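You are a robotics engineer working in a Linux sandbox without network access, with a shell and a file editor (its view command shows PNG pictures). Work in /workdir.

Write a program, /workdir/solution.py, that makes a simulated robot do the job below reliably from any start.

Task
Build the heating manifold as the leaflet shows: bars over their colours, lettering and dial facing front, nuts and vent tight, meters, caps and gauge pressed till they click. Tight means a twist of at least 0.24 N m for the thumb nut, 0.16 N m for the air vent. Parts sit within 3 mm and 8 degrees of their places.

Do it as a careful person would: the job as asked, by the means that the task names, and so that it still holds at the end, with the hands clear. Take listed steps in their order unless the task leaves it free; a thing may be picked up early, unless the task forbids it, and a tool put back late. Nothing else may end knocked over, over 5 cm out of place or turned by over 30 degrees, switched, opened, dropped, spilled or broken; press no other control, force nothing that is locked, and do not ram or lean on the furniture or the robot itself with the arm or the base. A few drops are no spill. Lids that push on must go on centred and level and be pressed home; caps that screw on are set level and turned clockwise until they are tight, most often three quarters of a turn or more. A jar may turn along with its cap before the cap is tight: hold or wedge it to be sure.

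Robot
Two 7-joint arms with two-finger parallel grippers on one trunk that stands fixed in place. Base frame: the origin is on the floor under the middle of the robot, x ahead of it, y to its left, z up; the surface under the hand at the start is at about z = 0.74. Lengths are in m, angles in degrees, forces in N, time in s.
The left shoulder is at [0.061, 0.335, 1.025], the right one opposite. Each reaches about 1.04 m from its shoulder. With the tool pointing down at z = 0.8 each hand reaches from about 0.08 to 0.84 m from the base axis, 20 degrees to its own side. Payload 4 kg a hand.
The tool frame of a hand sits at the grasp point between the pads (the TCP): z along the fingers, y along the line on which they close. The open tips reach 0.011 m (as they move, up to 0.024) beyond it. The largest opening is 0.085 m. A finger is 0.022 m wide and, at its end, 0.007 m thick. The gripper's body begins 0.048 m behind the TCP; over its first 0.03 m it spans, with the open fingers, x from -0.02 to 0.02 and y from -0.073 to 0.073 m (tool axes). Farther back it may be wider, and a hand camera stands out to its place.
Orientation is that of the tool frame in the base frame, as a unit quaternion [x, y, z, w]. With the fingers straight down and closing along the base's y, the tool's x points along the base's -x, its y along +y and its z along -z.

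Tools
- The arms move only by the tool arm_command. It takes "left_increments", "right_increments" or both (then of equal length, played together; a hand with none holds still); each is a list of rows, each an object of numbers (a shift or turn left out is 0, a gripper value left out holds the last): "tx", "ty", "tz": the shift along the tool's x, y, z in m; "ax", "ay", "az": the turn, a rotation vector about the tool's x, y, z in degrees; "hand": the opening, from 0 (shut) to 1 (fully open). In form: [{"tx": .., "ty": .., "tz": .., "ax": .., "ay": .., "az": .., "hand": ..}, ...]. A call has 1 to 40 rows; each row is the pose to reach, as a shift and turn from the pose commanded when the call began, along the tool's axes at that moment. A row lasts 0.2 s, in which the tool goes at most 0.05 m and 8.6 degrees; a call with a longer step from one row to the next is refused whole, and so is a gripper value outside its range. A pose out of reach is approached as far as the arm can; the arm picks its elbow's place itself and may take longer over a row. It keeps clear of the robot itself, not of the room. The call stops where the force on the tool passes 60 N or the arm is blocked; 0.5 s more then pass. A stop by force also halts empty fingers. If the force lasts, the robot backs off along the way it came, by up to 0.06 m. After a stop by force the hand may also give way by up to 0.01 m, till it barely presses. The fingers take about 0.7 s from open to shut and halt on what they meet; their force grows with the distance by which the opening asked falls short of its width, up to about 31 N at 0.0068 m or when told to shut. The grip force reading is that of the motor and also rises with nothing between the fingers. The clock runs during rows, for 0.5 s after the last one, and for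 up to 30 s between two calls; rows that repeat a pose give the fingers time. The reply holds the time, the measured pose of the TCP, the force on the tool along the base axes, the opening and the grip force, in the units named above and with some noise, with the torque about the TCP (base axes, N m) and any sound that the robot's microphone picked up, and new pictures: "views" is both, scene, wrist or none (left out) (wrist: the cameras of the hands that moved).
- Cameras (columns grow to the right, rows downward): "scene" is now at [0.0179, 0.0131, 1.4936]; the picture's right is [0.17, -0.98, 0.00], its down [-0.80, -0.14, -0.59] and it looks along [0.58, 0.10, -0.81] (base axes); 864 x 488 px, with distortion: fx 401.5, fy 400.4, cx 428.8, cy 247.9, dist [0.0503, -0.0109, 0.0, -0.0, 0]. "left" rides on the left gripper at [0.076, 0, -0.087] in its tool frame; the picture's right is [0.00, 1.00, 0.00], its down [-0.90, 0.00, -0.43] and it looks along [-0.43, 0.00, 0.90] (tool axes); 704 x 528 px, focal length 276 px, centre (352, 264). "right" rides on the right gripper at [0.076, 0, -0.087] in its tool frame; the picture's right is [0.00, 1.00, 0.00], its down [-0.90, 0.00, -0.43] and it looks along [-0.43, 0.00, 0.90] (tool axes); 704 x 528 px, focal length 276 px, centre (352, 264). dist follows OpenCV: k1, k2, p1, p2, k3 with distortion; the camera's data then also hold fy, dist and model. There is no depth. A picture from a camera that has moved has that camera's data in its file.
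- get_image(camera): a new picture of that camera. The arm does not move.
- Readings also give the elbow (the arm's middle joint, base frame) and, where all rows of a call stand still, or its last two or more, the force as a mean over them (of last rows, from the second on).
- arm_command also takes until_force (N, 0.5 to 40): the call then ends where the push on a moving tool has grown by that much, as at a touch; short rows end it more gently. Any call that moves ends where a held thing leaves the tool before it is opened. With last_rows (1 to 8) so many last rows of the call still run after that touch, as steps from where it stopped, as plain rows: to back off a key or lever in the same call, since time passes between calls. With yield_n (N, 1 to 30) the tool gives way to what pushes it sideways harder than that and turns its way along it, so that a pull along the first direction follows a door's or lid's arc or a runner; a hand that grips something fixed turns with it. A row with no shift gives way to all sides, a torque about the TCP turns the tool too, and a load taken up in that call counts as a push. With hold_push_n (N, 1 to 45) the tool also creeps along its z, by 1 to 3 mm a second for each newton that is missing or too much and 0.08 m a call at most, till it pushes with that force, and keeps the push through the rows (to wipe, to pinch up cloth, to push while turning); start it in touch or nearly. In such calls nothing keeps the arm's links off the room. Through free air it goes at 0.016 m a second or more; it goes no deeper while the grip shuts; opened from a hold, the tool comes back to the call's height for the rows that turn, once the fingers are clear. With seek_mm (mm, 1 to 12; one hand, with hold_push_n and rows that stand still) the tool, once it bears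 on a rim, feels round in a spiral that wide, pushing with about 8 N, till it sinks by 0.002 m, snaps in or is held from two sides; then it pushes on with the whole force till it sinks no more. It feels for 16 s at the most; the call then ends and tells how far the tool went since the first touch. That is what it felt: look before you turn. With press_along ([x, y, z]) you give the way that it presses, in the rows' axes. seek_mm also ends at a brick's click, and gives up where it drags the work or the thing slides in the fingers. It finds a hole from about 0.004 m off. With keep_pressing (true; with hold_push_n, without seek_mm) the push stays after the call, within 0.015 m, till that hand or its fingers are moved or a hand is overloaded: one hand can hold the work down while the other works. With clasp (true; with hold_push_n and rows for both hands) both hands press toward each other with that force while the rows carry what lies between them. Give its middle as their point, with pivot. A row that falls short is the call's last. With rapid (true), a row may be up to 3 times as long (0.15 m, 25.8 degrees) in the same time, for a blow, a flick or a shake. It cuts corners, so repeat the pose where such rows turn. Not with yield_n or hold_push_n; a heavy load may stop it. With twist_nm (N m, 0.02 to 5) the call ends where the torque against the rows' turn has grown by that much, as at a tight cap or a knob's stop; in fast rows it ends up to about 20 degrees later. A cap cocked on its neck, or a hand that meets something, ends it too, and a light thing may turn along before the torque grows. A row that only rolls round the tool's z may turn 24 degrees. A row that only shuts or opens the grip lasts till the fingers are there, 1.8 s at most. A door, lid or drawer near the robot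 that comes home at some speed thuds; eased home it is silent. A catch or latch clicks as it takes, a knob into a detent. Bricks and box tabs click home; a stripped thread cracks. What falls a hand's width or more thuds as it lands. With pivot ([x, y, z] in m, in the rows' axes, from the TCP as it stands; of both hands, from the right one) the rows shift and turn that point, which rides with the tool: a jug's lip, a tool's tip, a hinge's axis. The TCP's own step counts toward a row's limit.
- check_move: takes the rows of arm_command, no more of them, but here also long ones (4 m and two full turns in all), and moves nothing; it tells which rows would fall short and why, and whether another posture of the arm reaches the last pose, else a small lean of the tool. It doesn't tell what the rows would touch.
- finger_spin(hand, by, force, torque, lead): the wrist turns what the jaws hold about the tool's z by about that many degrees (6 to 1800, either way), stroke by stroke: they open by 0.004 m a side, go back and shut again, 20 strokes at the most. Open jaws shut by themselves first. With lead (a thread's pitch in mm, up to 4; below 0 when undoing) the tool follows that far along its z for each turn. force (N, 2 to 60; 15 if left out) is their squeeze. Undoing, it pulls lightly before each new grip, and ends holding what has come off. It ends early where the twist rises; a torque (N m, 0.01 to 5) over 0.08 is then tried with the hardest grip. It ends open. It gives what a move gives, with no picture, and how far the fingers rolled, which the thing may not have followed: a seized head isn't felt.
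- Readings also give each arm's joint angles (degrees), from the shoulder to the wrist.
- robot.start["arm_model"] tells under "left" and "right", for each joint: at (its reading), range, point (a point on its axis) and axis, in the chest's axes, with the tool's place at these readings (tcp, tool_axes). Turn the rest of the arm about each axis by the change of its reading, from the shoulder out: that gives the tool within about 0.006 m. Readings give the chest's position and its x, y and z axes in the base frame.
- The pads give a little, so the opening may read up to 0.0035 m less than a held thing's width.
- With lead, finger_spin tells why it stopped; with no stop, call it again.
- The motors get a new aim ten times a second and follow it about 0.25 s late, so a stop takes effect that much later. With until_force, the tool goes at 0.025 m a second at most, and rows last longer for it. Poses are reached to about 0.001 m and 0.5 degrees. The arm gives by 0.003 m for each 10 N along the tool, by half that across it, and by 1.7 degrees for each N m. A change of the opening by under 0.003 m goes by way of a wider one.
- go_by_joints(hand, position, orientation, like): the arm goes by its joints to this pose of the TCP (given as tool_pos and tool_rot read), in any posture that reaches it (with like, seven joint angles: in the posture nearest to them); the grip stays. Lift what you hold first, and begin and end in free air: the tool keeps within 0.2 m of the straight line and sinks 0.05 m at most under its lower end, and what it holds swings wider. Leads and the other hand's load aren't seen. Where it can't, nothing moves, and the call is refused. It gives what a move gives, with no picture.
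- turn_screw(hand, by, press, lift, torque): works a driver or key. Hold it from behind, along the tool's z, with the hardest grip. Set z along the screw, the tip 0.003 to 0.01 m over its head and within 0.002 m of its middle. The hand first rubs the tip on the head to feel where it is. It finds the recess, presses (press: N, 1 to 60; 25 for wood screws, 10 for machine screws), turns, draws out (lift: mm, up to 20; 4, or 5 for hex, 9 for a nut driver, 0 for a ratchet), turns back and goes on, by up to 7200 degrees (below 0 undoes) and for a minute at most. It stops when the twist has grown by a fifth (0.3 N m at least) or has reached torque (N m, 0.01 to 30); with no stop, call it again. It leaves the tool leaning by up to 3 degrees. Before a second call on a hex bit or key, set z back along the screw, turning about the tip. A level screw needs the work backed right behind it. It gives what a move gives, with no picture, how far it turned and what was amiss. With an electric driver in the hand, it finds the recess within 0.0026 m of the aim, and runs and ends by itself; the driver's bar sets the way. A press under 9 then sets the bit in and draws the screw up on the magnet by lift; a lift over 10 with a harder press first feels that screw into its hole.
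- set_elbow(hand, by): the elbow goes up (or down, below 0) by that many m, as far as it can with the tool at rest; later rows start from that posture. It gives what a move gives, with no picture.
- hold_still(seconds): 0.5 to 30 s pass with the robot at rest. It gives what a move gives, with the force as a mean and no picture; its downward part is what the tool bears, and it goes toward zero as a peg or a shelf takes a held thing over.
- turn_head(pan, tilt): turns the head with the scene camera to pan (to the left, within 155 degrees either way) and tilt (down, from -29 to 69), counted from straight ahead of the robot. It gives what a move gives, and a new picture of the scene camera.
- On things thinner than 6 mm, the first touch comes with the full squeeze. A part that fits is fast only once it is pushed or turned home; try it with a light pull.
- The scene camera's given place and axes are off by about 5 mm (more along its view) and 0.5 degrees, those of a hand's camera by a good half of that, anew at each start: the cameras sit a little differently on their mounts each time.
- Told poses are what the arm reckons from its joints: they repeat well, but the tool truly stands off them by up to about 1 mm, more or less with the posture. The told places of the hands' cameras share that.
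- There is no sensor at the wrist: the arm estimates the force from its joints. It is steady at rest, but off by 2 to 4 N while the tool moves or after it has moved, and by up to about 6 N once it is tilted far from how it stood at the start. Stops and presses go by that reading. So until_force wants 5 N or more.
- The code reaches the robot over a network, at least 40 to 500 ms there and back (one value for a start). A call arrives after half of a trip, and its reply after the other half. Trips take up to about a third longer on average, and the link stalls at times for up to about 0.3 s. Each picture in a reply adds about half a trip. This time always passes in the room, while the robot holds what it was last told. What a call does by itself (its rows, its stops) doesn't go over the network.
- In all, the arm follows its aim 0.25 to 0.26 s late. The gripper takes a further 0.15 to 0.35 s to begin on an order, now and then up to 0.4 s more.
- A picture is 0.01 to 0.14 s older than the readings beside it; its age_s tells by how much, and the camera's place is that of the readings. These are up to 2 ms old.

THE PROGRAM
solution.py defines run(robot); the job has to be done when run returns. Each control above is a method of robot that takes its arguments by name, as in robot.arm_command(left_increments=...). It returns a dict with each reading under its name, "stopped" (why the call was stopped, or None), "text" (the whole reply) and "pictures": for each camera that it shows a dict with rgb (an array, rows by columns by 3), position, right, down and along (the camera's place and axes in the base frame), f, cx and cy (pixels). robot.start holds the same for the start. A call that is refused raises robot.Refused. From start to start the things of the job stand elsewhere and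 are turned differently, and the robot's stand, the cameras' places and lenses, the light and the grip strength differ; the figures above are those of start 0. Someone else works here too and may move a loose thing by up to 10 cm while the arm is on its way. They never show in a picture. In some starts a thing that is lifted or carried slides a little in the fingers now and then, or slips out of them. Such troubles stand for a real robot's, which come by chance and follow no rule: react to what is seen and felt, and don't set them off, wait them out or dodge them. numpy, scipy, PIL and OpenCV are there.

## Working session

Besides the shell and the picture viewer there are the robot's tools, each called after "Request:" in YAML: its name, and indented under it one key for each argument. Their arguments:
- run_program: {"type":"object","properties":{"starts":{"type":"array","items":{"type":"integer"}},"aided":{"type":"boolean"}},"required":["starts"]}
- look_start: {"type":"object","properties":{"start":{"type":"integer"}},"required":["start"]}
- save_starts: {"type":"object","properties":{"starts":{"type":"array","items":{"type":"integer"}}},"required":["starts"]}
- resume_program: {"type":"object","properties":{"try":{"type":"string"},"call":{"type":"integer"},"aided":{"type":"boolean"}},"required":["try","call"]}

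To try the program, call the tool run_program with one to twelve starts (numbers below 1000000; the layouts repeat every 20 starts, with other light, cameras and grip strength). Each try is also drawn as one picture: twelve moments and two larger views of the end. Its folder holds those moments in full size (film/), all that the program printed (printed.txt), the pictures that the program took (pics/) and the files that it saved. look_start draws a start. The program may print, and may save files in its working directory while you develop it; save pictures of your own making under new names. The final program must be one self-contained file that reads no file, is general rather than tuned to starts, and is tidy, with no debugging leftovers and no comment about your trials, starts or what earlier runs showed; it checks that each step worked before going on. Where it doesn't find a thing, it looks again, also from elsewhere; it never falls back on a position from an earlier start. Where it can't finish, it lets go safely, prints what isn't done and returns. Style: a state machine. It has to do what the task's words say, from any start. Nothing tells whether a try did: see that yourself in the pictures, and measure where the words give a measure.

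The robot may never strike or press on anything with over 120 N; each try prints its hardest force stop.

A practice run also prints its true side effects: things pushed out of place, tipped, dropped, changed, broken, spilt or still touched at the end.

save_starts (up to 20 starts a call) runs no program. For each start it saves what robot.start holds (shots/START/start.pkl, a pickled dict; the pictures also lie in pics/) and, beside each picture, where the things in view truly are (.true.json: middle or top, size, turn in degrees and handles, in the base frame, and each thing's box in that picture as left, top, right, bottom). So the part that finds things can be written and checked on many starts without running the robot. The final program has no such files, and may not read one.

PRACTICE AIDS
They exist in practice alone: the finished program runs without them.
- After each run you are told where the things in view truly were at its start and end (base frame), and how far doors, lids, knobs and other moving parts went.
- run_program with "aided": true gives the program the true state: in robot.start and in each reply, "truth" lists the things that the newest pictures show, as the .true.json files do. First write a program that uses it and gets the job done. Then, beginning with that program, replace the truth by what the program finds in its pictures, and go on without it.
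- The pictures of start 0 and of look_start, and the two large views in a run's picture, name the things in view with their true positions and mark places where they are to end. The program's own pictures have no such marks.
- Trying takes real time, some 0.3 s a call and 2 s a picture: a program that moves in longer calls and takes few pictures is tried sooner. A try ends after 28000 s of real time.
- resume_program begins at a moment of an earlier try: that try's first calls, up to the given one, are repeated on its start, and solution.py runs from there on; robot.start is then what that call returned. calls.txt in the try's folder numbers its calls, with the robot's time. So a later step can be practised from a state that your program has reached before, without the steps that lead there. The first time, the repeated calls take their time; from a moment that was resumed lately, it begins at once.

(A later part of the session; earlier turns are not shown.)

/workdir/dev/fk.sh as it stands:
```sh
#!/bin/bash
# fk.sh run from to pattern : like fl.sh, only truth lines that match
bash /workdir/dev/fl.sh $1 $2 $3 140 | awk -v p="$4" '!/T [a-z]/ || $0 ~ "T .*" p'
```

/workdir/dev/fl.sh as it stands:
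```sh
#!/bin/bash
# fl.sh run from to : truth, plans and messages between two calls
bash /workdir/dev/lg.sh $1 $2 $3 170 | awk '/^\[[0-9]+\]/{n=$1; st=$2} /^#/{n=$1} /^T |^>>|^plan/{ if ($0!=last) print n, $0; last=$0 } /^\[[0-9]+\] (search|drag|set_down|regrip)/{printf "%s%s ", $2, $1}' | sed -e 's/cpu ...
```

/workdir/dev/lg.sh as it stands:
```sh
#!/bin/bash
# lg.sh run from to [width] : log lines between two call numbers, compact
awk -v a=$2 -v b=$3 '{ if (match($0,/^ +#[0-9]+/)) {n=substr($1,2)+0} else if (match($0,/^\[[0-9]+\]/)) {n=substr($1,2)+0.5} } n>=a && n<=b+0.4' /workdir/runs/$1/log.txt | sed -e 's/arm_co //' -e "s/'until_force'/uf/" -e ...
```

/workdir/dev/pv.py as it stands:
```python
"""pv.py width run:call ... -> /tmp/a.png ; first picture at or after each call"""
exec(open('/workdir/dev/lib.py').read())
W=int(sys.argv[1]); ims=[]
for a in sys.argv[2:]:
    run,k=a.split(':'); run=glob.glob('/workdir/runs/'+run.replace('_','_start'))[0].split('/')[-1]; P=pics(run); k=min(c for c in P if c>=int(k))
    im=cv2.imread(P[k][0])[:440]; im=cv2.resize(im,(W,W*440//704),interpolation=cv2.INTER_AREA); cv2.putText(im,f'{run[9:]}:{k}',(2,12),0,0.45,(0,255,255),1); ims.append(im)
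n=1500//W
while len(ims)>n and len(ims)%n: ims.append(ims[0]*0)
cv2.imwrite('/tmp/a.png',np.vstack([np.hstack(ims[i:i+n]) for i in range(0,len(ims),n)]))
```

Request:
run_program:
  starts: [0,1,2,3,4,5,6,7,8,9,10,11]
  aided: true

```text
start 0: the program ran to its end; ended at 1686 s after 757 calls; force stops 0; side effects: none; picture: runs/034_start0/film.png
truly, at the start (base frame, m): manifold bracket middle [0.616, 0.057, 0.789], turned -87.0 degrees; red manifold bar middle [0.738, 0.44, 0.78], turned -97.0 degrees; blue manifold bar middle [0.666, 0.449, 0.78], turned -97.0 degrees; clamp strap middle [0.464, 0.347, 0.748], turned 85.0 degrees; clamp strap middle [0.363, 0.064, 0.748], turned -169.0 degrees; red lock collar middle [0.482, 0.123, 0.752], turned 165.0 degrees; valve insert middle [0.438, -0.07, 0.755], turned 133.0 degrees; red lock collar middle [0.493, -0.203, 0.752], turned -5.0 degrees; valve insert middle [0.809, -0.411, 0.755], turned -171.0 degrees; red lock collar middle [0.826, -0.283, 0.752], turned -145.0 degrees; valve insert middle [0.638, -0.136, 0.755], turned -61.0 degrees; thumb nut middle [0.437, 0.448, 0.749], turned -100.0 degrees; thumb nut middle [0.545, 0.473, 0.749], turned -97.0 degrees; flow meter middle [0.735, -0.2, 0.775], turned -93.0 degrees; blue valve cap middle [0.561, -0.182, 0.759], turned 29.0 degrees; flow meter middle [0.732, -0.26, 0.775], turned -93.0 degrees
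truly, at the end (base frame, m): manifold bracket middle [0.616, 0.057, 0.789], turned -87.0 degrees; red manifold bar middle [0.57, 0.053, 0.794], turned -87.0 degrees; blue manifold bar middle [0.661, 0.058, 0.794], turned -87.0 degrees; clamp strap middle [0.609, 0.181, 0.814], turned 93.0 degrees; clamp strap middle [0.622, -0.068, 0.814], turned 92.0 degrees; red lock collar middle [0.566, 0.131, 0.824], turned 78.0 degrees; red lock collar middle [0.569, 0.081, 0.824], turned 44.0 degrees; red lock collar middle [0.571, 0.031, 0.824], turned -61.0 degrees; thumb nut middle [0.622, -0.068, 0.838], turned -157.0 degrees; thumb nut middle [0.609, 0.181, 0.838], turned -117.0 degrees; flow meter middle [0.566, 0.131, 0.844], turned -150.0 degrees; blue valve cap middle [0.657, 0.136, 0.831], turned 17.0 degrees; flow meter middle [0.569, 0.081, 0.844], turned -27.0 degrees; blue valve cap middle [0.659, 0.086, 0.831], turned -35.0 degrees; flow meter middle [0.571, 0.031, 0.844], turned -87.0 degrees; blue valve cap middle [0.662, 0.036, 0.831], turned -10.0 degrees
The manifold is built.

start 1: the program ran to its end; ended at 957 s after 423 calls; force stops 0; side effects: none; picture: runs/034_start1/film.png
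truly, at the start (base frame, m): manifold bracket middle [0.591, 0.057, 0.789], turned -24.0 degrees; red manifold bar middle [0.781, 0.37, 0.78], turned -88.0 degrees; blue manifold bar middle [0.709, 0.368, 0.78], turned -88.0 degrees; clamp strap middle [0.403, 0.309, 0.748], turned 70.0 degrees; clamp strap middle [0.426, 0.468, 0.748], turned 157.0 degrees; red lock collar middle [0.778, -0.419, 0.752], turned -118.0 degrees; valve insert middle [0.427, -0.342, 0.755], turned 29.0 degrees; red lock collar middle [0.564, -0.418, 0.752], turned -127.0 degrees; valve insert middle [0.884, -0.25, 0.755], turned -89.0 degrees; red lock collar middle [0.386, -0.224, 0.752], turned 114.0 degrees; valve insert middle [0.53, -0.119, 0.755], turned 7.0 degrees; thumb nut middle [0.556, 0.373, 0.749], turned -59.0 degrees; thumb nut middle [0.624, 0.341, 0.749], turned -22.0 degrees; flow meter middle [0.776, -0.133, 0.775], turned -92.0 degrees; blue valve cap middle [0.593, -0.142, 0.759], turned -92.0 degrees; flow meter middle [0.774, -0.193, 0.775], turned -92.0 degrees
truly, at the end (base frame, m): manifold bracket middle [0.591, 0.057, 0.789], turned -24.0 degrees; red manifold bar middle [0.573, 0.017, 0.794], turned -24.0 degrees; blue manifold bar middle [0.61, 0.098, 0.794], turned -24.0 degrees; clamp strap middle [0.478, 0.108, 0.814], turned -24.0 degrees; clamp strap middle [0.705, 0.006, 0.814], turned -24.0 degrees; red lock collar middle [0.594, 0.008, 0.824], turned -111.0 degrees; red lock collar middle [0.548, 0.029, 0.824], turned -117.0 degrees; red lock collar middle [0.502, 0.049, 0.824], turned 108.0 degrees; thumb nut middle [0.705, 0.006, 0.838], turned -74.0 degrees; thumb nut middle [0.477, 0.108, 0.838], turned -40.0 degrees; flow meter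 middle [0.502, 0.049, 0.844], turned -85.0 degrees; blue valve cap middle [0.539, 0.13, 0.831], turned -70.0 degrees; flow meter middle [0.548, 0.028, 0.844], turned -24.0 degrees; blue valve cap middle [0.63, 0.089, 0.831], turned -82.0 degrees; flow meter middle [0.593, 0.008, 0.844], turned -143.0 degrees; blue valve cap middle [0.584, 0.109, 0.831], turned -93.0 degrees
The manifold is built.

start 2: the program ran to its end; ended at 1448 s after 640 calls; force stops 0; side effects: none; picture: runs/034_start2/film.png
truly, at the start (base frame, m): manifold bracket middle [0.57, -0.075, 0.789], turned 24.0 degrees; red manifold bar middle [0.795, 0.257, 0.78], turned -90.0 degrees; blue manifold bar middle [0.723, 0.257, 0.78], turned -90.0 degrees; clamp strap middle [0.493, 0.174, 0.748], turned -124.0 degrees; clamp strap middle [0.387, 0.295, 0.748], turned -164.0 degrees; red lock collar middle [0.497, -0.346, 0.752], turned 43.0 degrees; valve insert middle [0.888, -0.392, 0.755], turned 96.0 degrees; red lock collar middle [0.524, -0.414, 0.752], turned -54.0 degrees; valve insert middle [0.603, -0.342, 0.755], turned 17.0 degrees; red lock collar middle [0.54, -0.569, 0.752], turned 121.0 degrees; valve insert middle [0.392, -0.339, 0.755], turned -92.0 degrees; thumb nut middle [0.5, 0.26, 0.749], turned -149.0 degrees; thumb nut middle [0.538, 0.333, 0.749], turned -142.0 degrees; flow meter middle [0.786, -0.331, 0.775], turned -88.0 degrees; blue valve cap middle [0.69, -0.253, 0.759], turned -7.0 degrees; flow meter middle [0.788, -0.391, 0.775], turned -88.0 degrees
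truly, at the end (base frame, m): manifold bracket middle [0.57, -0.075, 0.789], turned 24.0 degrees; red manifold bar middle [0.589, -0.116, 0.794], turned 24.0 degrees; blue manifold bar middle [0.552, -0.035, 0.794], turned 24.0 degrees; clamp strap middle [0.456, -0.126, 0.814], turned -156.0 degrees; clamp strap middle [0.684, -0.024, 0.814], turned 24.0 degrees; red lock collar middle [0.517, -0.148, 0.824], turned 68.0 degrees; red lock collar middle [0.564, -0.128, 0.824], turned -15.0 degrees; red lock collar middle [0.609, -0.107, 0.824], turned 175.0 degrees; thumb nut middle [0.456, -0.126, 0.838], turned 175.0 degrees; thumb nut middle [0.684, -0.024, 0.838], turned -141.0 degrees; flow meter middle [0.518, -0.148, 0.844], turned -37.0 degrees; blue valve cap middle [0.481, -0.066, 0.831], turned 105.0 degrees; flow meter middle [0.563, -0.127, 0.844], turned -36.0 degrees; blue valve cap middle [0.526, -0.046, 0.831], turned 27.0 degrees; flow meter middle [0.609, -0.107, 0.844], turned 144.0 degrees; blue valve cap middle [0.572, -0.026, 0.831], turned 109.0 degrees
HOOK skip gauge not found
The manifold is built.

start 3: the program ran to its end; ended at 1632 s after 680 calls; force stops 0; side effects: mf nut is still touched; picture: runs/034_start3/film.png
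truly, at the start (base frame, m): manifold bracket middle [0.408, 0.132, 0.789], turned -165.0 degrees; red manifold bar middle [0.729, 0.401, 0.78], turned -87.0 degrees; blue manifold bar middle [0.658, 0.397, 0.78], turned -87.0 degrees; clamp strap middle [0.65, 0.027, 0.748], turned 42.0 degrees; clamp strap middle [0.438, 0.393, 0.748], turned -42.0 degrees; red lock collar middle [0.421, -0.117, 0.752], turned 107.0 degrees; valve insert middle [0.498, -0.084, 0.755], turned 162.0 degrees; red lock collar middle [0.657, -0.513, 0.752], turned 167.0 degrees; valve insert middle [0.621, -0.091, 0.755], turned 92.0 degrees; red lock collar middle [0.388, -0.434, 0.752], turned -59.0 degrees; valve insert middle [0.566, -0.434, 0.755], turned -85.0 degrees; thumb nut middle [0.581, 0.332, 0.749], turned -94.0 degrees; thumb nut middle [0.464, 0.291, 0.749], turned -79.0 degrees; flow meter middle [0.722, -0.233, 0.775], turned -85.0 degrees; blue valve cap middle [0.564, -0.247, 0.759], turned -97.0 degrees; flow meter middle [0.727, -0.292, 0.775], turned -85.0 degrees
truly, at the end (base frame, m): manifold bracket middle [0.408, 0.132, 0.789], turned -165.0 degrees; red manifold bar middle [0.398, 0.176, 0.794], turned -165.0 degrees; blue manifold bar middle [0.421, 0.089, 0.794], turned -165.0 degrees; clamp strap middle [0.53, 0.164, 0.814], turned 15.0 degrees; clamp strap middle [0.288, 0.1, 0.814], turned -165.0 degrees; red lock collar middle [0.474, 0.196, 0.824], turned 142.0 degrees; red lock collar middle [0.377, 0.17, 0.824], turned -133.0 degrees; red lock collar middle [0.424, 0.183, 0.824], turned 7.0 degrees; thumb nut middle [0.529, 0.164, 0.831], turned 1.0 degrees; thumb nut middle [0.031, 0.098, 0.755], turned -14.0 degrees; flow meter middle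 [0.473, 0.196, 0.844], turned -44.0 degrees; blue valve cap middle [0.448, 0.096, 0.831], turned -66.0 degrees; flow meter middle [0.425, 0.183, 0.844], turned -44.0 degrees; blue valve cap middle [0.496, 0.108, 0.831], turned -90.0 degrees; flow meter middle [0.377, 0.17, 0.844], turned 14.0 degrees; blue valve cap middle [0.4, 0.083, 0.831], turned -19.0 degrees
HOOK skip thumb nut 2 not found
The manifold is built.

start 4: the program ran to its end; ended at 958 s after 443 calls; force stops 0; side effects: none; picture: runs/034_start4/film.png
truly, at the start (base frame, m): manifold bracket middle [0.492, -0.035, 0.789], turned 88.0 degrees; red manifold bar middle [0.746, 0.295, 0.78], turned -90.0 degrees; blue manifold bar middle [0.674, 0.295, 0.78], turned -90.0 degrees; clamp strap middle [0.44, 0.17, 0.748], turned -86.0 degrees; clamp strap middle [0.59, 0.199, 0.748], turned -26.0 degrees; red lock collar middle [0.374, -0.372, 0.752], turned -91.0 degrees; valve insert middle [0.824, -0.366, 0.755], turned 40.0 degrees; red lock collar middle [0.724, -0.063, 0.752], turned -176.0 degrees; valve insert middle [0.665, -0.059, 0.755], turned -53.0 degrees; red lock collar middle [0.463, -0.394, 0.752], turned 138.0 degrees; valve insert middle [0.757, -0.16, 0.755], turned 35.0 degrees; thumb nut middle [0.429, 0.307, 0.749], turned -126.0 degrees; thumb nut middle [0.59, 0.317, 0.749], turned -146.0 degrees; flow meter middle [0.73, -0.288, 0.775], turned -90.0 degrees; blue valve cap middle [0.502, -0.287, 0.759], turned -99.0 degrees; flow meter middle [0.729, -0.348, 0.775], turned -90.0 degrees
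truly, at the end (base frame, m): manifold bracket middle [0.492, -0.034, 0.789], turned 88.0 degrees; red manifold bar middle [0.537, -0.036, 0.794], turned 88.0 degrees; blue manifold bar middle [0.446, -0.035, 0.794], turned 88.0 degrees; clamp strap middle [0.488, -0.16, 0.814], turned 89.0 degrees; clamp strap middle [0.495, 0.09, 0.814], turned -91.0 degrees; red lock collar middle [0.537, -0.015, 0.824], turned -33.0 degrees; red lock collar middle [0.537, -0.065, 0.824], turned -93.0 degrees; red lock collar middle [0.536, -0.114, 0.824], turned -149.0 degrees; thumb nut middle [0.488, -0.159, 0.838], turned 180.0 degrees; thumb nut middle [0.495, 0.09, 0.838], turned -177.0 degrees; flow meter middle [0.535, -0.114, 0.844], turned -92.0 degrees; blue valve cap middle [0.444, -0.113, 0.831], turned -44.0 degrees; flow meter middle [0.536, -0.064, 0.844], turned -31.0 degrees; blue valve cap middle [0.445, -0.063, 0.831], turned -19.0 degrees; flow meter middle [0.537, -0.014, 0.844], turned 28.0 degrees; blue valve cap middle [0.447, -0.013, 0.831], turned 76.0 degrees
The manifold is built.

start 5: the program ran to its end; ended at 1258 s after 522 calls; force stops 0; side effects: none; picture: runs/034_start5/film.png
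truly, at the start (base frame, m): manifold bracket middle [0.572, 0.041, 0.789], turned -88.0 degrees; red manifold bar middle [0.733, 0.396, 0.78], turned -94.0 degrees; blue manifold bar middle [0.661, 0.4, 0.78], turned -94.0 degrees; clamp strap middle [0.404, 0.081, 0.748], turned -136.0 degrees; clamp strap middle [0.49, 0.283, 0.748], turned -4.0 degrees; red lock collar middle [0.554, -0.425, 0.752], turned 115.0 degrees; valve insert middle [0.492, -0.278, 0.755], turned 47.0 degrees; red lock collar middle [0.737, 0.024, 0.752], turned -145.0 degrees; valve insert middle [0.806, -0.271, 0.755], turned -172.0 degrees; red lock collar middle [0.674, -0.481, 0.752], turned 35.0 degrees; valve insert middle [0.714, 0.138, 0.755], turned -103.0 degrees; thumb nut middle [0.472, 0.396, 0.749], turned -120.0 degrees; thumb nut middle [0.538, 0.489, 0.749], turned -69.0 degrees; flow meter middle [0.731, -0.175, 0.775], turned -90.0 degrees; blue valve cap middle [0.511, -0.201, 0.759], turned 54.0 degrees; flow meter middle [0.732, -0.235, 0.775], turned -90.0 degrees
truly, at the end (base frame, m): manifold bracket middle [0.572, 0.041, 0.789], turned -88.0 degrees; red manifold bar middle [0.528, 0.039, 0.794], turned -88.0 degrees; blue manifold bar middle [0.617, 0.042, 0.794], turned -88.0 degrees; clamp strap middle [0.576, -0.084, 0.814], turned -88.0 degrees; clamp strap middle [0.581, 0.221, 0.783], turned -138.0 degrees; red lock collar middle [0.554, -0.425, 0.752], turned 115.0 degrees; valve insert middle [0.617, 0.07, 0.828], turned -148.0 degrees; red lock collar middle [0.737, 0.024, 0.752], turned -145.0 degrees; valve insert middle [0.618, 0.02, 0.828], turned -149.0 degrees; red lock collar middle [0.674, -0.481, 0.752], turned 35.0 degrees; thumb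 nut middle [0.568, 0.165, 0.838], turned -148.0 degrees; thumb nut middle [0.577, -0.084, 0.838], turned -127.0 degrees; flow meter middle [0.731, -0.175, 0.775], turned -90.0 degrees; blue valve cap middle [0.359, -0.24, 0.759], turned 100.0 degrees; flow meter middle [0.732, -0.235, 0.775], turned -90.0 degrees; blue valve cap middle [0.615, 0.12, 0.831], turned -67.0 degrees
HOOK skip strap 1 not found
Not done: cap 2, cap 3, air vent, meter 1, meter 2, meter 3, collar 1, collar 2, collar 3, gauge

start 6: the program ran to its end; ended at 1189 s after 547 calls; force stops 0; side effects: none; picture: runs/034_start6/film.png
truly, at the start (base frame, m): manifold bracket middle [0.577, 0.062, 0.789], turned -92.0 degrees; red manifold bar middle [0.748, 0.447, 0.78], turned -80.0 degrees; blue manifold bar middle [0.677, 0.435, 0.78], turned -80.0 degrees; clamp strap middle [0.367, 0.219, 0.748], turned -107.0 degrees; clamp strap middle [0.498, 0.311, 0.748], turned -33.0 degrees; red lock collar middle [0.445, 0.101, 0.752], turned 98.0 degrees; valve insert middle [0.717, -0.471, 0.755], turned -37.0 degrees; red lock collar middle [0.435, -0.008, 0.752], turned 13.0 degrees; valve insert middle [0.722, -0.012, 0.755], turned -62.0 degrees; red lock collar middle [0.325, -0.123, 0.752], turned -119.0 degrees; valve insert middle [0.343, -0.007, 0.755], turned -4.0 degrees; thumb nut middle [0.391, 0.366, 0.749], turned -129.0 degrees; thumb nut middle [0.572, 0.411, 0.749], turned -116.0 degrees; flow meter middle [0.747, -0.204, 0.775], turned -94.0 degrees; blue valve cap middle [0.522, -0.153, 0.759], turned -58.0 degrees; flow meter middle [0.743, -0.264, 0.775], turned -94.0 degrees
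truly, at the end (base frame, m): manifold bracket middle [0.577, 0.062, 0.789], turned -92.0 degrees; red manifold bar middle [0.531, 0.062, 0.794], turned -92.0 degrees; blue manifold bar middle [0.621, 0.062, 0.794], turned -92.0 degrees; clamp strap middle [0.571, -0.063, 0.814], turned -91.0 degrees; clamp strap middle [0.581, 0.186, 0.814], turned -90.0 degrees; red lock collar middle [0.535, 0.14, 0.824], turned 97.0 degrees; red lock collar middle [0.533, 0.091, 0.824], turned -5.0 degrees; red lock collar middle [0.53, 0.04, 0.824], turned -108.0 degrees; thumb nut middle [0.572, -0.063, 0.838], turned -131.0 degrees; thumb nut middle [0.582, 0.187, 0.838], turned -151.0 degrees; flow meter middle [0.534, 0.14, 0.844], turned 146.0 degrees; blue valve cap middle [0.624, 0.139, 0.831], turned -68.0 degrees; flow meter middle [0.532, 0.09, 0.844], turned -32.0 degrees; blue valve cap middle [0.622, 0.089, 0.831], turned -54.0 degrees; flow meter middle [0.53, 0.04, 0.844], turned -92.0 degrees; blue valve cap middle [0.621, 0.04, 0.831], turned -17.0 degrees
The manifold is built.

start 7: the program ran to its end; ended at 1634 s after 697 calls; force stops 0; side effects: none; picture: runs/034_start7/film.png
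truly, at the start (base frame, m): manifold bracket middle [0.45, 0.115, 0.789], turned -102.0 degrees; red manifold bar middle [0.782, 0.339, 0.78], turned -90.0 degrees; blue manifold bar middle [0.71, 0.339, 0.78], turned -90.0 degrees; clamp strap middle [0.52, 0.333, 0.748], turned 101.0 degrees; clamp strap middle [0.686, 0.131, 0.748], turned 76.0 degrees; red lock collar middle [0.62, -0.085, 0.752], turned -176.0 degrees; valve insert middle [0.878, -0.343, 0.755], turned 45.0 degrees; red lock collar middle [0.608, -0.002, 0.752], turned -104.0 degrees; valve insert middle [0.701, -0.027, 0.755], turned -151.0 degrees; red lock collar middle [0.604, -0.265, 0.752], turned -104.0 degrees; valve insert middle [0.557, -0.221, 0.755], turned 83.0 degrees; thumb nut middle [0.534, 0.489, 0.749], turned -65.0 degrees; thumb nut middle [0.597, 0.479, 0.749], turned -85.0 degrees; flow meter middle [0.782, -0.175, 0.775], turned -90.0 degrees; blue valve cap middle [0.591, -0.155, 0.759], turned -65.0 degrees; flow meter middle [0.782, -0.235, 0.775], turned -90.0 degrees
truly, at the end (base frame, m): manifold bracket middle [0.45, 0.115, 0.789], turned -102.0 degrees; red manifold bar middle [0.406, 0.124, 0.794], turned -102.0 degrees; blue manifold bar middle [0.493, 0.104, 0.794], turned -102.0 degrees; clamp strap middle [0.475, 0.236, 0.814], turned 77.0 degrees; clamp strap middle [0.423, -0.007, 0.814], turned 78.0 degrees; red lock collar middle [0.413, 0.151, 0.824], turned 141.0 degrees; red lock collar middle [0.423, 0.2, 0.824], turned -146.0 degrees; red lock collar middle [0.402, 0.102, 0.824], turned -56.0 degrees; thumb nut middle [0.476, 0.237, 0.838], turned -92.0 degrees; thumb nut middle [0.423, -0.008, 0.838], turned -147.0 degrees; flow meter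 middle [0.423, 0.2, 0.844], turned -41.0 degrees; blue valve cap middle [0.51, 0.181, 0.831], turned -33.0 degrees; flow meter middle [0.412, 0.151, 0.844], turned 15.0 degrees; blue valve cap middle [0.499, 0.132, 0.831], turned -28.0 degrees; flow meter middle [0.401, 0.102, 0.844], turned 17.0 degrees; blue valve cap middle [0.488, 0.083, 0.831], turned -79.0 degrees
The manifold is built.

start 8: the program ran to its end; ended at 2849 s after 1088 calls; force stops 0; side effects: none; picture: runs/034_start8/film.png
truly, at the start (base frame, m): manifold bracket middle [0.48, 0.028, 0.789], turned 39.0 degrees; red manifold bar middle [0.786, 0.275, 0.78], turned -94.0 degrees; blue manifold bar middle [0.714, 0.28, 0.78], turned -94.0 degrees; clamp strap middle [0.454, 0.411, 0.748], turned -168.0 degrees; clamp strap middle [0.554, 0.302, 0.748], turned 100.0 degrees; red lock collar middle [0.507, -0.263, 0.752], turned 152.0 degrees; valve insert middle [0.459, -0.368, 0.755], turned 61.0 degrees; red lock collar middle [0.884, -0.411, 0.752], turned 86.0 degrees; valve insert middle [0.765, 0.019, 0.755], turned 161.0 degrees; red lock collar middle [0.439, -0.304, 0.752], turned 103.0 degrees; valve insert middle [0.682, -0.344, 0.755], turned -31.0 degrees; thumb nut middle [0.566, 0.399, 0.749], turned -96.0 degrees; thumb nut middle [0.618, 0.423, 0.749], turned -107.0 degrees; flow meter middle [0.782, -0.225, 0.775], turned -90.0 degrees; blue valve cap middle [0.637, -0.236, 0.759], turned 19.0 degrees; flow meter middle [0.782, -0.285, 0.775], turned -90.0 degrees
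truly, at the end (base frame, m): manifold bracket middle [0.48, 0.028, 0.789], turned 39.0 degrees; red manifold bar middle [0.509, -0.007, 0.794], turned 39.0 degrees; blue manifold bar middle [0.45, 0.062, 0.794], turned 39.0 degrees; clamp strap middle [0.577, 0.106, 0.814], turned -140.0 degrees; clamp strap middle [0.383, -0.052, 0.814], turned 40.0 degrees; red lock collar middle [0.448, -0.057, 0.824], turned 176.0 degrees; valve insert middle [0.451, -0.031, 0.762], turned 57.0 degrees; red lock collar middle [0.527, 0.007, 0.824], turned 115.0 degrees; red lock collar middle [0.488, -0.025, 0.824], turned 143.0 degrees; thumb nut middle [0.383, -0.051, 0.838], turned -151.0 degrees; thumb nut middle [0.481, 0.053, 0.761], turned -111.0 degrees; flow meter middle [0.449, -0.056, 0.844], turned -22.0 degrees; blue valve cap middle [0.39, 0.012, 0.831], turned 54.0 degrees; flow meter middle [0.487, -0.025, 0.844], turned -21.0 degrees; blue valve cap middle [0.429, 0.044, 0.831], turned -42.0 degrees; flow meter middle [0.526, 0.007, 0.844], turned 39.0 degrees
HOOK skip insert 2 tries
The manifold is built.

start 9: the program ran to its end; ended at 1034 s after 436 calls; force stops 0; side effects: none; picture: runs/034_start9/film.png
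truly, at the start (base frame, m): manifold bracket middle [0.549, 0.049, 0.789], turned 67.0 degrees; red manifold bar middle [0.746, 0.395, 0.78], turned -90.0 degrees; blue manifold bar middle [0.674, 0.395, 0.78], turned -90.0 degrees; clamp strap middle [0.513, 0.555, 0.748], turned -165.0 degrees; clamp strap middle [0.551, 0.315, 0.748], turned -24.0 degrees; red lock collar middle [0.371, -0.285, 0.752], turned 170.0 degrees; valve insert middle [0.715, 0.07, 0.755], turned 141.0 degrees; red lock collar middle [0.83, -0.231, 0.752], turned -81.0 degrees; valve insert middle [0.734, -0.081, 0.755], turned -19.0 degrees; red lock collar middle [0.469, -0.393, 0.752], turned -8.0 degrees; valve insert middle [0.83, -0.282, 0.755], turned 29.0 degrees; thumb nut middle [0.433, 0.456, 0.749], turned -77.0 degrees; thumb nut middle [0.455, 0.352, 0.749], turned -103.0 degrees; flow meter middle [0.733, -0.201, 0.775], turned -96.0 degrees; blue valve cap middle [0.505, -0.172, 0.759], turned -57.0 degrees; flow meter middle [0.726, -0.261, 0.775], turned -96.0 degrees
truly, at the end (base frame, m): manifold bracket middle [0.549, 0.049, 0.789], turned 67.0 degrees; red manifold bar middle [0.59, 0.032, 0.794], turned 67.0 degrees; blue manifold bar middle [0.507, 0.067, 0.794], turned 67.0 degrees; clamp strap middle [0.597, 0.164, 0.814], turned 67.0 degrees; clamp strap middle [0.501, -0.066, 0.814], turned -113.0 degrees; red lock collar middle [0.371, -0.285, 0.752], turned 170.0 degrees; red lock collar middle [0.83, -0.231, 0.752], turned -81.0 degrees; red lock collar middle [0.469, -0.393, 0.752], turned -8.0 degrees; thumb nut middle [0.597, 0.165, 0.838], turned -115.0 degrees; thumb nut middle [0.5, -0.066, 0.838], turned -140.0 degrees; flow meter middle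 [0.733, -0.201, 0.775], turned -96.0 degrees; blue valve cap middle [0.477, -0.005, 0.831], turned -35.0 degrees; flow meter middle [0.726, -0.261, 0.775], turned -96.0 degrees; blue valve cap middle [0.496, 0.041, 0.831], turned -48.0 degrees; flow meter middle [0.72, -0.321, 0.775], turned -96.0 degrees; blue valve cap middle [0.516, 0.087, 0.831], turned -71.0 degrees
Not done: air vent, meter 1, meter 2, meter 3, collar 1, collar 2, collar 3, gauge

start 10: the program ran to its end; ended at 1225 s after 532 calls; force stops 0; side effects: none; picture: runs/034_start10/film.png
truly, at the start (base frame, m): manifold bracket middle [0.63, -0.044, 0.789], turned -88.0 degrees; red manifold bar middle [0.791, 0.29, 0.78], turned -90.0 degrees; blue manifold bar middle [0.719, 0.29, 0.78], turned -90.0 degrees; clamp strap middle [0.47, 0.111, 0.748], turned 14.0 degrees; clamp strap middle [0.763, -0.006, 0.748], turned 12.0 degrees; red lock collar middle [0.541, -0.465, 0.752], turned 113.0 degrees; valve insert middle [0.458, -0.092, 0.755], turned -64.0 degrees; red lock collar middle [0.444, -0.376, 0.752], turned 71.0 degrees; valve insert middle [0.791, -0.115, 0.755], turned -129.0 degrees; red lock collar middle [0.659, -0.555, 0.752], turned 89.0 degrees; valve insert middle [0.831, -0.399, 0.755], turned -131.0 degrees; thumb nut middle [0.625, 0.231, 0.749], turned -12.0 degrees; thumb nut middle [0.654, 0.348, 0.749], turned -59.0 degrees; flow meter middle [0.76, -0.279, 0.775], turned -90.0 degrees; blue valve cap middle [0.63, -0.275, 0.759], turned -66.0 degrees; flow meter middle [0.76, -0.339, 0.775], turned -90.0 degrees
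truly, at the end (base frame, m): manifold bracket middle [0.63, -0.044, 0.789], turned -88.0 degrees; red manifold bar middle [0.586, -0.046, 0.794], turned -88.0 degrees; blue manifold bar middle [0.676, -0.044, 0.794], turned -88.0 degrees; clamp strap middle [0.627, 0.08, 0.814], turned 91.0 degrees; clamp strap middle [0.635, -0.169, 0.814], turned 92.0 degrees; red lock collar middle [0.541, -0.465, 0.752], turned 113.0 degrees; red lock collar middle [0.444, -0.376, 0.752], turned 71.0 degrees; red lock collar middle [0.659, -0.555, 0.752], turned 89.0 degrees; thumb nut middle [0.626, 0.08, 0.838], turned -26.0 degrees; thumb nut middle [0.635, -0.169, 0.838], turned -103.0 degrees; flow meter middle [0.583, 0.032, 0.844], turned -31.0 degrees; blue valve cap middle [0.674, 0.033, 0.831], turned -20.0 degrees; flow meter middle [0.585, -0.018, 0.844], turned -27.0 degrees; blue valve cap middle [0.675, -0.016, 0.831], turned -39.0 degrees; flow meter middle [0.647, -0.115, 0.762], turned -2.0 degrees; blue valve cap middle [0.677, -0.066, 0.831], turned -6.0 degrees
Not done: meter 3, collar 1, collar 2, collar 3, gauge

start 11: the program ran to its end; ended at 1449 s after 632 calls; force stops 0; side effects: none; picture: runs/034_start11/film.png
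truly, at the start (base frame, m): manifold bracket middle [0.572, 0.059, 0.789], turned -91.0 degrees; red manifold bar middle [0.754, 0.448, 0.78], turned -85.0 degrees; blue manifold bar middle [0.682, 0.442, 0.78], turned -85.0 degrees; clamp strap middle [0.459, 0.382, 0.748], turned 114.0 degrees; clamp strap middle [0.725, 0.028, 0.748], turned -150.0 degrees; red lock collar middle [0.485, -0.189, 0.752], turned 147.0 degrees; valve insert middle [0.781, -0.344, 0.755], turned -153.0 degrees; red lock collar middle [0.789, -0.23, 0.752], turned 111.0 degrees; valve insert middle [0.414, 0.057, 0.755], turned -18.0 degrees; red lock collar middle [0.403, -0.323, 0.752], turned -82.0 degrees; valve insert middle [0.497, -0.264, 0.755], turned -108.0 degrees; thumb nut middle [0.462, 0.462, 0.749], turned -52.0 degrees; thumb nut middle [0.567, 0.456, 0.749], turned -170.0 degrees; flow meter middle [0.723, -0.166, 0.775], turned -92.0 degrees; blue valve cap middle [0.585, -0.131, 0.759], turned -89.0 degrees; flow meter middle [0.721, -0.226, 0.775], turned -92.0 degrees
truly, at the end (base frame, m): manifold bracket middle [0.572, 0.059, 0.789], turned -91.0 degrees; red manifold bar middle [0.527, 0.06, 0.794], turned -91.0 degrees; blue manifold bar middle [0.618, 0.058, 0.794], turned -91.0 degrees; clamp strap middle [0.571, -0.066, 0.814], turned 89.0 degrees; clamp strap middle [0.574, 0.183, 0.814], turned -91.0 degrees; red lock collar middle [0.529, 0.138, 0.824], turned -164.0 degrees; red lock collar middle [0.528, 0.087, 0.824], turned 171.0 degrees; red lock collar middle [0.528, 0.038, 0.824], turned -23.0 degrees; thumb nut middle [0.549, -0.01, 0.768], turned 66.0 degrees; thumb nut middle [0.574, 0.184, 0.838], turned 159.0 degrees; flow meter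 middle [0.528, 0.138, 0.844], turned -90.0 degrees; blue valve cap middle [0.619, 0.136, 0.831], turned -60.0 degrees; flow meter middle [0.528, 0.088, 0.844], turned -33.0 degrees; blue valve cap middle [0.618, 0.086, 0.831], turned -55.0 degrees; flow meter middle [0.527, 0.038, 0.844], turned -89.0 degrees; blue valve cap middle [0.617, 0.036, 0.831], turned -48.0 degrees
HOOK skip thumb nut 2 not found
HOOK skip gauge not found
The manifold is built.
```

```bash
cd /workdir; for s in 0 1 2 3 4 5 6 7 8 9 10 11; do echo "== $s: $(grep -c 'HOOK drop' runs/034_start$s/log.txt) drops, real $(grep -c '>>.*left the tool' runs/034_start$s/log.txt): $(grep 'HOOK drop\|HOOK skip\|Not done' runs/034_start$s/log.txt | sed -e 's/>> HOOK //' -e 's/\[.*//' | cut -c1-40 | tr '\n' ';')"; done; for s in 5 9 10; do echo; echo "== $s"; bash dev/fk.sh 034_start$s 0 2000 "xxx" | cut -c1-150 | tail -22; done
```

```text
== 0: 8 drops, real 2: drop blue bar ;drop strap 1 ;drop strap 2 ;drop insert 2 ;drop insert 3 ;drop air vent ;drop meter 1 ;drop collar 3 ;
== 1: 5 drops, real 0: drop red bar ;drop blue bar ;drop strap 2 ;drop thumb nut 2 ;drop collar 2 ;
== 2: 7 drops, real 0: drop blue bar ;drop thumb nut 2 ;drop cap 1 ;drop cap 3 ;drop air vent ;drop meter 3 ;drop gauge ;skip gauge not found;
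== 3: 6 drops, real 0: drop red bar ;drop blue bar ;drop strap 2 ;skip thumb nut 2 not found;drop air vent ;drop collar 1 ;drop gauge ;
== 4: 1 drops, real 1: drop collar 1 ;
== 5: 3 drops, real 0: drop strap 1 ;skip strap 1 not found;drop insert 2 ;drop cap 1 ;>> Not done: cap 2, cap 3, air vent, met;
== 6: 4 drops, real 3: drop blue bar ;drop air vent ;drop meter 1 ;drop gauge ;
== 7: 6 drops, real 2: drop red bar ;drop blue bar ;drop cap 1 ;drop air vent ;drop meter 2 ;drop gauge ;
== 8: 8 drops, real 3: drop strap 1 ;drop thumb nut 2 ;drop insert 2 ;skip insert 2 tries;drop cap 1 ;drop cap 3 ;drop air vent ;drop meter 1 ;drop meter 3 ;
== 9: 3 drops, real 1: drop strap 1 ;drop insert 3 ;drop air vent ;>> Not done: air vent, meter 1, meter 2,;
== 10: 6 drops, real 0: drop red bar ;drop blue bar ;drop strap 1 ;drop insert 1 ;drop meter 1 ;drop meter 3 ;>> Not done: meter 3, collar 1, collar 2;
== 11: 6 drops, real 2: drop red bar ;drop thumb nut 2 ;skip thumb nut 2 not found;drop air vent ;drop meter 2 ;drop collar 1 ;drop gauge ;skip gauge not found;

== 5
search[378] #382 >> hunt 130 cap s0.86  on its side [572,87,768] 6
#390 >> hunt 30 cap s0.84  on its side [572,87,768] 7
[390] plan right cap on its side [569,85,750,-5,7] 175 lean 0 RELAY cap on its side[360,80,740,120,0] 
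#395 plan right cap on its side [568,85,751,-5,7] 189 lean 0 RELAY cap on its side[360,80,740,120,0] 
[412] plan left cap on its side [360,80,740,120,0] 120 lean 45 RELAY cap[360,-80,740,30,0] 
#418 plan left cap on its side [358,78,740,134,0] 134 lean 30 RELAY cap[360,-240,740,30,0] 
[437] plan right cap [579,-218,740,-0,0] 195 lean -10  
[458] plan left cap [360,-240,740,30,0] 120 lean 0  
#461 >> cap 2: the left arm fell short of its goal
[463] plan left cap [360,-240,740,30,0] 90 lean 0  
#464 >> cap 2: the left arm fell short of its goal
[467] plan left cap [360,-240,740,30,0] 150 lean -0  
#469 >> cap 2: the left arm fell short of its goal
[472] plan left cap [360,-240,740,30,0] 60 lean 0  
#474 >> cap 2: the left arm fell short of its goal
#477 >> cap 2: stopped in row 2 : the arm was blocked (hand on the other arm)
#478 >> cap 2: stopped in row 1 : the arm was blocked (hand on the other arm)
[480] plan left cap [360,-240,740,30,0] 180 lean 0  
#483 >> cap 2: the left arm fell short of its goal
[486] plan left cap [360,-240,740,30,0] 30 lean 0  
#492 >> cap 2: the left arm fell short of its goal
#522 >> Not done: cap 2,cap 3,air vent,meter 1,meter 2,meter 3,collar 1,collar 2,collar 3,gauge

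== 9
search[310] #315 >> hunt 130 insert s0.41  [727,-320,771] 16
#321 >> hunt 30 insert s0.24  [726,-322,774] 43
search[321] #328 >> hunt 130 insert s0.79  [545,43,765] 10
#335 >> hunt 30 insert s0.70  [544,42,767] 2
[335] plan left insert [544,42,752,-12,2] 152 lean 0 RELAY insert[350,10,740,-30,0] 
#338 plan left insert [544,42,752,-13,2] 151 lean -0 RELAY insert[350,10,740,-30,0] 
[352] plan right insert [350,10,740,-30,0] 240 lean 0  
#354 plan right insert [349,10,740,45,0] 255 lean 0  
[367] plan right cap [504,-169,740,0,0] 195 lean 0  
#368 plan right cap [505,-172,740,-0,0] 195 lean 0  
[381] plan right cap [578,-222,740,0,0] 195 lean 0  
#382 plan right cap [578,-222,740,0,0] 195 lean -0  
[395] plan right cap [571,-313,740,0,0] 180 lean 0  
#396 plan right cap [571,-314,740,-0,0] 180 lean 0  
[409] plan right air vent [648,-373,745,-96,0] 174 lean 0  
#410 plan right air vent [649,-373,745,-96,0] 174 lean 0  
#417 >> HOOK drop air vent [537,137,907]
#417 >> air vent: slip
search[420] #425 >> hunt 130 air vent s0.73  on its side [565,136,766] 2
#431 >> hunt 30 air vent s0.57  on its side [565,137,766] 5
[431] >> air vent: no air vent can be taken hold of
#436 >> Not done: air vent,meter 1,meter 2,meter 3,collar 1,collar 2,collar 3,gauge

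== 10
search[396] #401 >> hunt 130 meter s0.41  on its side [604,-24,811] 31
#411 >> hunt 30 meter s0.31  on its side [606,-24,814] 26
search[411] #417 >> hunt 130 meter s0.30  on its side [615,-47,764] 43
search[417] #422 >> hunt 130 meter s0.19  on its side [840,-176,758] 28
search[422] #428 >> hunt 130 meter s0.35  on its side [620,-26,767] 30
#438 >> hunt 30 meter s0.22  on its side [613,-6,754] 7
search[438] #443 >> hunt 130 meter s0.47  [614,-27,783] 0
#450 >> hunt 30 meter s0.50  [614,-27,783] 0
[450] plan right meter [613,-27,753,-42,0] 183 lean 10 RELAY meter[360,-80,740,0,0] 
#452 plan right meter [614,-26,753,-63,0] 177 lean -0 RELAY meter[360,-80,740,-30,0] 
[467] plan right meter [360,-80,740,-30,0] 225 lean 0  
#468 plan right meter [358,-80,740,-7,0] 217 lean 0  
[485] plan right meter [760,-339,745,-60,0] 180 lean 0  
#489 plan right meter [760,-339,745,-60,0] 179 lean 0  
[503] plan right meter [760,-399,745,-60,0] 120 lean 0  
#505 plan right meter [760,-399,745,-59,0] 121 lean 0  
#514 >> HOOK drop meter 3 [611,-116,895]
#514 >> meter 3: slip
search[517] #521 >> hunt 130 meter s0.66  on its side [648,-115,760] 4
#527 >> hunt 30 meter s0.71  on its side [647,-116,762] 1
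[527] >> meter 3: no meter can be taken hold of
#532 >> Not done: meter 3,collar 1,collar 2,collar 3,gauge
```

```bash
cd /workdir && bash dev/lg.sh 034_start5 452 480 210 | grep -v "^fit\|^match\|^T " | head -40; echo; bash dev/fk.sh 034_start8 120 330 "nut" | cut -c1-150 | head -60
```

```text
#452 t1167 r n3 -> [614.6,117.5,887.1] w34.1 F[0.5,-0.5,1.2] g41 T-0.15 j3,7 -2,9 ey-122   
#453 t1171 r n16 {uf: 8} -> [613.8,117.5,854.4] w34.1 F[1.4,3.1,4.1] g41 T0.01 j3,7 -2,8 ey-119 @ 16 : TOUCH  
[453] press cap 1
#454 t1173 r n7 {uf: 38} -> [613.3,117.6,853] w34.1 F[-0.9,0.3,13] g40 T0.07 j3,7 -2,8 ey-119  {'heard': 'snap'} 
[454] release cap 1
#455 t1174 r n1 -> [613.3,117.5,852.8] w46.8 F[-0.8,0.5,2.7] g0 T-0.06 j3,7 -2,8 ey-120   
#456 t1176 r n5 -> [611.5,112.9,871.8] w46.8 F[1.5,0.5,-0.9] g0 T-0.15 j3,7 -2,8 ey-123   
#457 t1177 r n4 -> [611.1,113.1,885.9] w46.8 F[1,2.1,-0.5] g0 T-0.29 j3,7 -2,8 ey-125   
#458 t1179 r n1 pic -> [611.1,113.1,885.9] w84.9 F[1.2,1,-0.3] g0 T-0.27 j3,7 -2,8 ey-125   
[458] inspect cap 1
[458] choose cap 1
plan cap 2 left cap [360,-240,740,30,0] hand yaw 120 lean 0  cpu 0.2
[458] approach cap 2
#459 t1183 r n16 -> [347.4,-339.7,1071.1] w84.9 F[1.5,0.2,-1.1] g0 T-0.12 j3,7 15,1 ey-341   
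#460 t1184 set_el l n0 {'by': 0.3} -> [350,458.6,1070.9] w85.3 F[-0.5,-0.8,0.2] g0 T-0.04 j3,7 49,26 ey334   
#461 t1189 l n23 pic -> [359.6,-220.6,880.4] w85.3 F[-1.9,0.1,0.6] g0 T-0.07 j3,7 9,1 ey34   
>> cap 2: the left arm fell short of its goal
[461] recover cap 2
#462 t1190 l n2 -> [359.6,-220.8,895] w85.3 F[-0.5,0.3,-1.3] g0 T-0.09 j3,7 9,1 ey37   
#463 t1190 l n1 pic -> [359.5,-220.8,894.9] w85.3 F[-0.6,0.1,-1.5] g0 T-0.08 j3,7 9,1 ey37   
[463] choose cap 2
plan cap 2 left cap [360,-240,740,30,0] hand yaw 90 lean 0  cpu 0.2
[463] approach cap 2
#464 t1193 l n8 pic -> [359.7,-226.3,881.7] w85.3 F[-0.7,-1.2,1.1] g0 T0.07 j3,7 -35,-9 ey74   
>> cap 2: the left arm fell short of its goal
[464] recover cap 2
#465 t1194 set_el l n0 {'by': 0.3} -> [359.8,-226.2,881.8] w85.3 F[-0.4,-1.3,0.7] g0 T0.01 j3,7 -35,-9 ey74   
#466 t1196 l n2 -> [359.5,-226.6,896.2] w85.3 F[-0.6,-0.6,-1.3] g0 T-0.02 j3,7 -43,-12 ey80   
#467 t1197 l n1 pic -> [359.7,-226.5,896.3] w85.3 F[-0.5,-0.7,-1] g0 T-0.04 j3,7 -43,-12 ey80   
[467] choose cap 2
plan cap 2 left cap [360,-240,740,30,0] hand yaw 150 lean -0  cpu 0.2
[467] approach cap 2
#468 t1198 set_el l n0 {'by': 0.3} -> [359.7,-226.5,896.5] w85.3 F[-1.1,-0.5,-0.7] g0 T0.0 j3,7 -40,-11 ey78   
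#469 t1199 l n9 pic -> [359.6,-226.5,896.2] w85.3 F[-0.9,-0.4,-0.9] g0 T0.01 j3,7 -40,-11 ey78   
>> cap 2: the left arm fell short of its goal
[469] recover cap 2
#470 t1200 set_el l n0 {'by': 0.3} -> [359.5,-226.5,896.4] w85.3 F[-0.5,-1.5,-0.2] g0 T0.01 j3,7 -34,-8 ey74   
#471 t1201 l n2 -> [359.5,-225.2,906.8] w85.3 F[2,-1.9,-10.1] g0 T0.15 j3,7 -33,-7 ey70   
#472 t1202 l n1 pic -> [359.5,-225.7,907.5] w85.3 F[-2.7,-2.4,-9.4] g0 T-0.09 j3,7 -33,-7 ey68  {'the left wrist leant on something,up to 6 N': ''} 
[472] choose cap 2

[125] plan left strap [454,410,740,102,0] 102 lean 0  
#126 >> strap 2: the strap is not where it was
#126 plan left strap [454,410,740,102,0] 102 lean 0  
[126] plan left strap [438,390,740,102,0] 103 lean 0  
#127 >> strap 2: the strap is not where it was
#127 plan left strap [438,390,740,102,0] 103 lean 0  
[127] plan left strap [413,356,740,108,0] 109 lean 0  
#128 plan left strap [413,357,740,108,0] 109 lean 0  
[140] plan left thumb nut [567,399,740,0,0] 180 lean 0  
#141 plan left thumb nut [565,398,740,0,0] 180 lean 0  
#145 T thumb nut [566,398,771,-96,1]
[146] T thumb nut [382,-51,876,-146,1]
[147] T thumb nut [384,-51,859,-147,1]
#148 T thumb nut [383,-52,845,-147,6]
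#149 T thumb nut [383,-51,838,-151,0]
[154] plan left thumb nut [618,423,740,-0,0] 195 lean -0  
#156 plan left thumb nut [618,422,740,-0,0] 195 lean 0  
#160 T thumb nut [619,422,771,-107,1]
[161] T thumb nut [612,227,749,74,180]
#163 >> HOOK drop thumb nut 2 [580,127,884]
#163 >> thumb nut 2: slip
search[166] [167] plan left thumb nut upside down [612,226,740,-135,0] 225 lean 45 RELAY thumb nut on its side[610,-90,740,60,0] 
#170 plan left thumb nut upside down [613,228,740,-135,0] 225 lean 45 RELAY thumb nut on its side[610,-90,740,60,0] 
#174 T thumb nut [612,227,771,75,180]
set_down[175] [175] T thumb nut [617,232,767,76,159]
#176 T thumb nut [622,127,844,20,139]
#177 T thumb nut [621,6,832,-36,127]
#178 T thumb nut [613,-82,770,-63,110]
#180 T thumb nut [610,-89,779,-22,89]
#181 T thumb nut [610,-89,762,-22,89]
#182 T thumb nut [610,-89,756,-23,89]
#183 T thumb nut [605,-87,756,-24,90]
[188] plan right thumb nut on its side [610,-90,740,60,0] 60 lean 30 RELAY thumb nut[600,-100,740,-60,0] 
#195 plan right thumb nut on its side [605,-88,740,65,0] 66 lean 45 RELAY thumb nut[360,220,740,-30,0] 
#200 T thumb nut [605,-87,778,-25,90]
set_down[201] #202 T thumb nut [603,-93,773,58,69]
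#203 T thumb nut [544,-27,849,120,53]
#204 T thumb nut [491,43,850,-177,46]
#205 T thumb nut [441,117,842,-114,39]
#206 T thumb nut [385,193,770,-51,32]
#208 T thumb nut [363,216,771,-32,15]
#209 T thumb nut [361,219,776,-33,0]
#210 T thumb nut [360,218,758,-33,1]
#211 T thumb nut [360,218,750,-33,1]
[217] plan right thumb nut [360,220,740,-30,0] 240 lean 0  
#220 plan right thumb nut [360,218,740,-30,0] 240 lean 0  
#224 T thumb nut [360,218,772,-33,1]
#226 T thumb nut [576,106,877,-54,0]
[227] T thumb nut [577,107,858,-54,0]
#228 T thumb nut [577,107,838,-54,0]
[233] plan left insert [775,28,740,13,0] 163 lean -10  
#237 plan left insert [765,19,740,15,0] 45 lean 20  
[253] plan left insert [775,28,740,13,0] 163 lean -10  
#256 >> insert 2: the insert is not where it was
#256 plan left insert [775,28,740,13,0] 163 lean -10  
[256] plan right insert [460,-367,740,35,0] 185 lean -0  
#260 plan right insert [460,-368,740,31,0] 181 lean 0  
#268 >> HOOK drop insert 2 [430,45,887]
#268 >> insert 2: slip
search[271] #277 >> hunt 130 insert s0.55  [554,38,842] 25
```

```bash
cd /workdir && bash dev/fk.sh 034_start8 268 520 "insert|nut" | grep -v "^.*plan.*plan" | cut -c1-140 | head -64; python3 dev/pv.py 500 034_9:427 034_9:429 034_9:431 034_10:523 034_10:525 034_10:527
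```

```text
#268 >> HOOK drop insert 2 [430,45,887]
#268 >> insert 2: slip
search[271] #277 >> hunt 130 insert s0.55  [554,38,842] 25
#285 >> hunt 30 insert s0.62  [568,41,826] 17
[285] plan left insert [566,45,811,165,16] 138 lean 16 RELAY insert[350,130,740,-180,0] 
#288 plan left insert [565,45,811,-171,16] 161 lean 12 RELAY insert[350,130,740,-180,0] 
#293 >> insert 2: the fingers are 0 mm apart,and not on the part
[293] >> insert 2: the insert is not where it was
search[297] #302 >> hunt 130 insert s0.60  [567,42,824] 21
#308 >> hunt 30 insert s0.47  [569,43,827] 14
[308] plan left insert [566,45,812,85,14] 114 lean 14 RELAY insert[350,130,740,120,0] 
#312 plan left insert [566,44,812,109,14] 78 lean 9 RELAY insert[350,130,740,-180,0] 
#317 >> insert 2: the fingers are 0 mm apart,and not on the part
[317] >> insert 2: the insert is not where it was
search[321] #326 >> hunt 130 insert s0.52  [567,40,828] 20
#333 >> hunt 30 insert s0.45  [567,41,822] 8
[333] plan left insert [567,42,807,71,7] 221 lean -5 RELAY insert[350,130,740,0,0] 
#335 plan left insert [569,43,807,93,7] 184 lean -1 RELAY insert[350,130,740,60,0] 
#340 >> insert 2: the fingers are 0 mm apart,and not on the part
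[340] >> insert 2: the insert is not where it was
search[344] #348 >> hunt 130 insert s0.46  [450,-54,829] 38
#360 >> hunt 30 insert s0.43  [486,-26,826] 10
[360] plan left insert [488,-25,810,143,9] 113 lean -0 RELAY insert[350,130,740,-180,0] 
#366 plan left insert [490,-26,811,121,9] 152 lean 4 RELAY insert[350,130,740,120,0] 
#371 >> insert 2: the fingers are 0 mm apart,and not on the part
[371] >> insert 2: the insert is not where it was
search[375] #379 >> hunt 130 insert s0.55  [566,39,832] 13
#391 >> hunt 30 insert s0.36  upside down [567,40,833] 12
[391] plan left insert upside down [566,39,818,-134,11] 225 lean 12 RELAY insert upside down[350,140,740,150,0] 
#395 >> insert 2: the insert upside down is not where it was
#395 plan left insert upside down [566,39,818,-134,11] 225 lean 12 RELAY insert upside down[350,140,740,150,0] 
search[395] #400 >> hunt 130 insert s0.42  upside down [569,40,835] 14
#406 >> hunt 30 insert s0.35  upside down [569,39,833] 15
[406] plan left insert upside down [570,38,818,-31,15] 148 lean -15 RELAY insert upside down[350,140,740,0,0] 
#410 plan left insert upside down [569,40,817,-32,15] 147 lean -15 RELAY insert upside down[350,140,740,-90,0] 
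#415 T thumb nut [576,107,841,-55,9]
#416 T thumb nut [493,59,766,-105,45]
#417 >> insert 2: stopped in row 4 : the held thing left the tool
[417] T thumb nut [481,53,761,-111,0]
search[420] #424 >> hunt 130 insert s0.51  [452,-53,835] 35
#437 >> hunt 30 insert s0.41  [448,-54,827] 14
[437] plan left insert [446,-50,812,66,13] 95 lean 13 RELAY insert[350,130,740,120,0] 
#443 plan left insert [447,-54,811,43,13] 193 lean 1 RELAY insert[350,130,740,0,0] 
#449 >> insert 2: the fingers are 0 mm apart,and not on the part
[449] >> insert 2: the insert is not where it was
#453 >> HOOK skip insert 2 tries
[453] plan right insert [683,-344,740,55,0] 206 lean -20  
#455 plan right insert [683,-345,740,57,0] 208 lean -20  
#459 T valve insert [683,-344,777,-31,0]
[460] T valve insert [469,77,858,-21,1]
[461] T valve insert [470,76,842,-21,1]
#462 T valve insert [469,76,839,-21,1]
#463 T valve insert [392,15,828,-80,0]
#463 T valve insert [470,77,828,-19,1]
[472] plan right cap [638,-236,740,-0,0] 195 lean 0  
#476 plan right cap [638,-236,740,0,0] 195 lean 0  
#484 >> HOOK drop cap 1 [479,-73,878]
#484 >> cap 1: slip
search[487] [488] plan right cap [583,-172,740,-0,0] 195 lean 0  
#489 plan right cap [583,-173,740,-0,0] 195 lean 0  
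[502] plan right cap [614,-299,740,-0,0] 180 lean 0  
[516] plan right cap [534,-332,740,0,0] 180 lean 0  
#517 plan right cap [533,-332,740,0,0] 180 lean 0  
```

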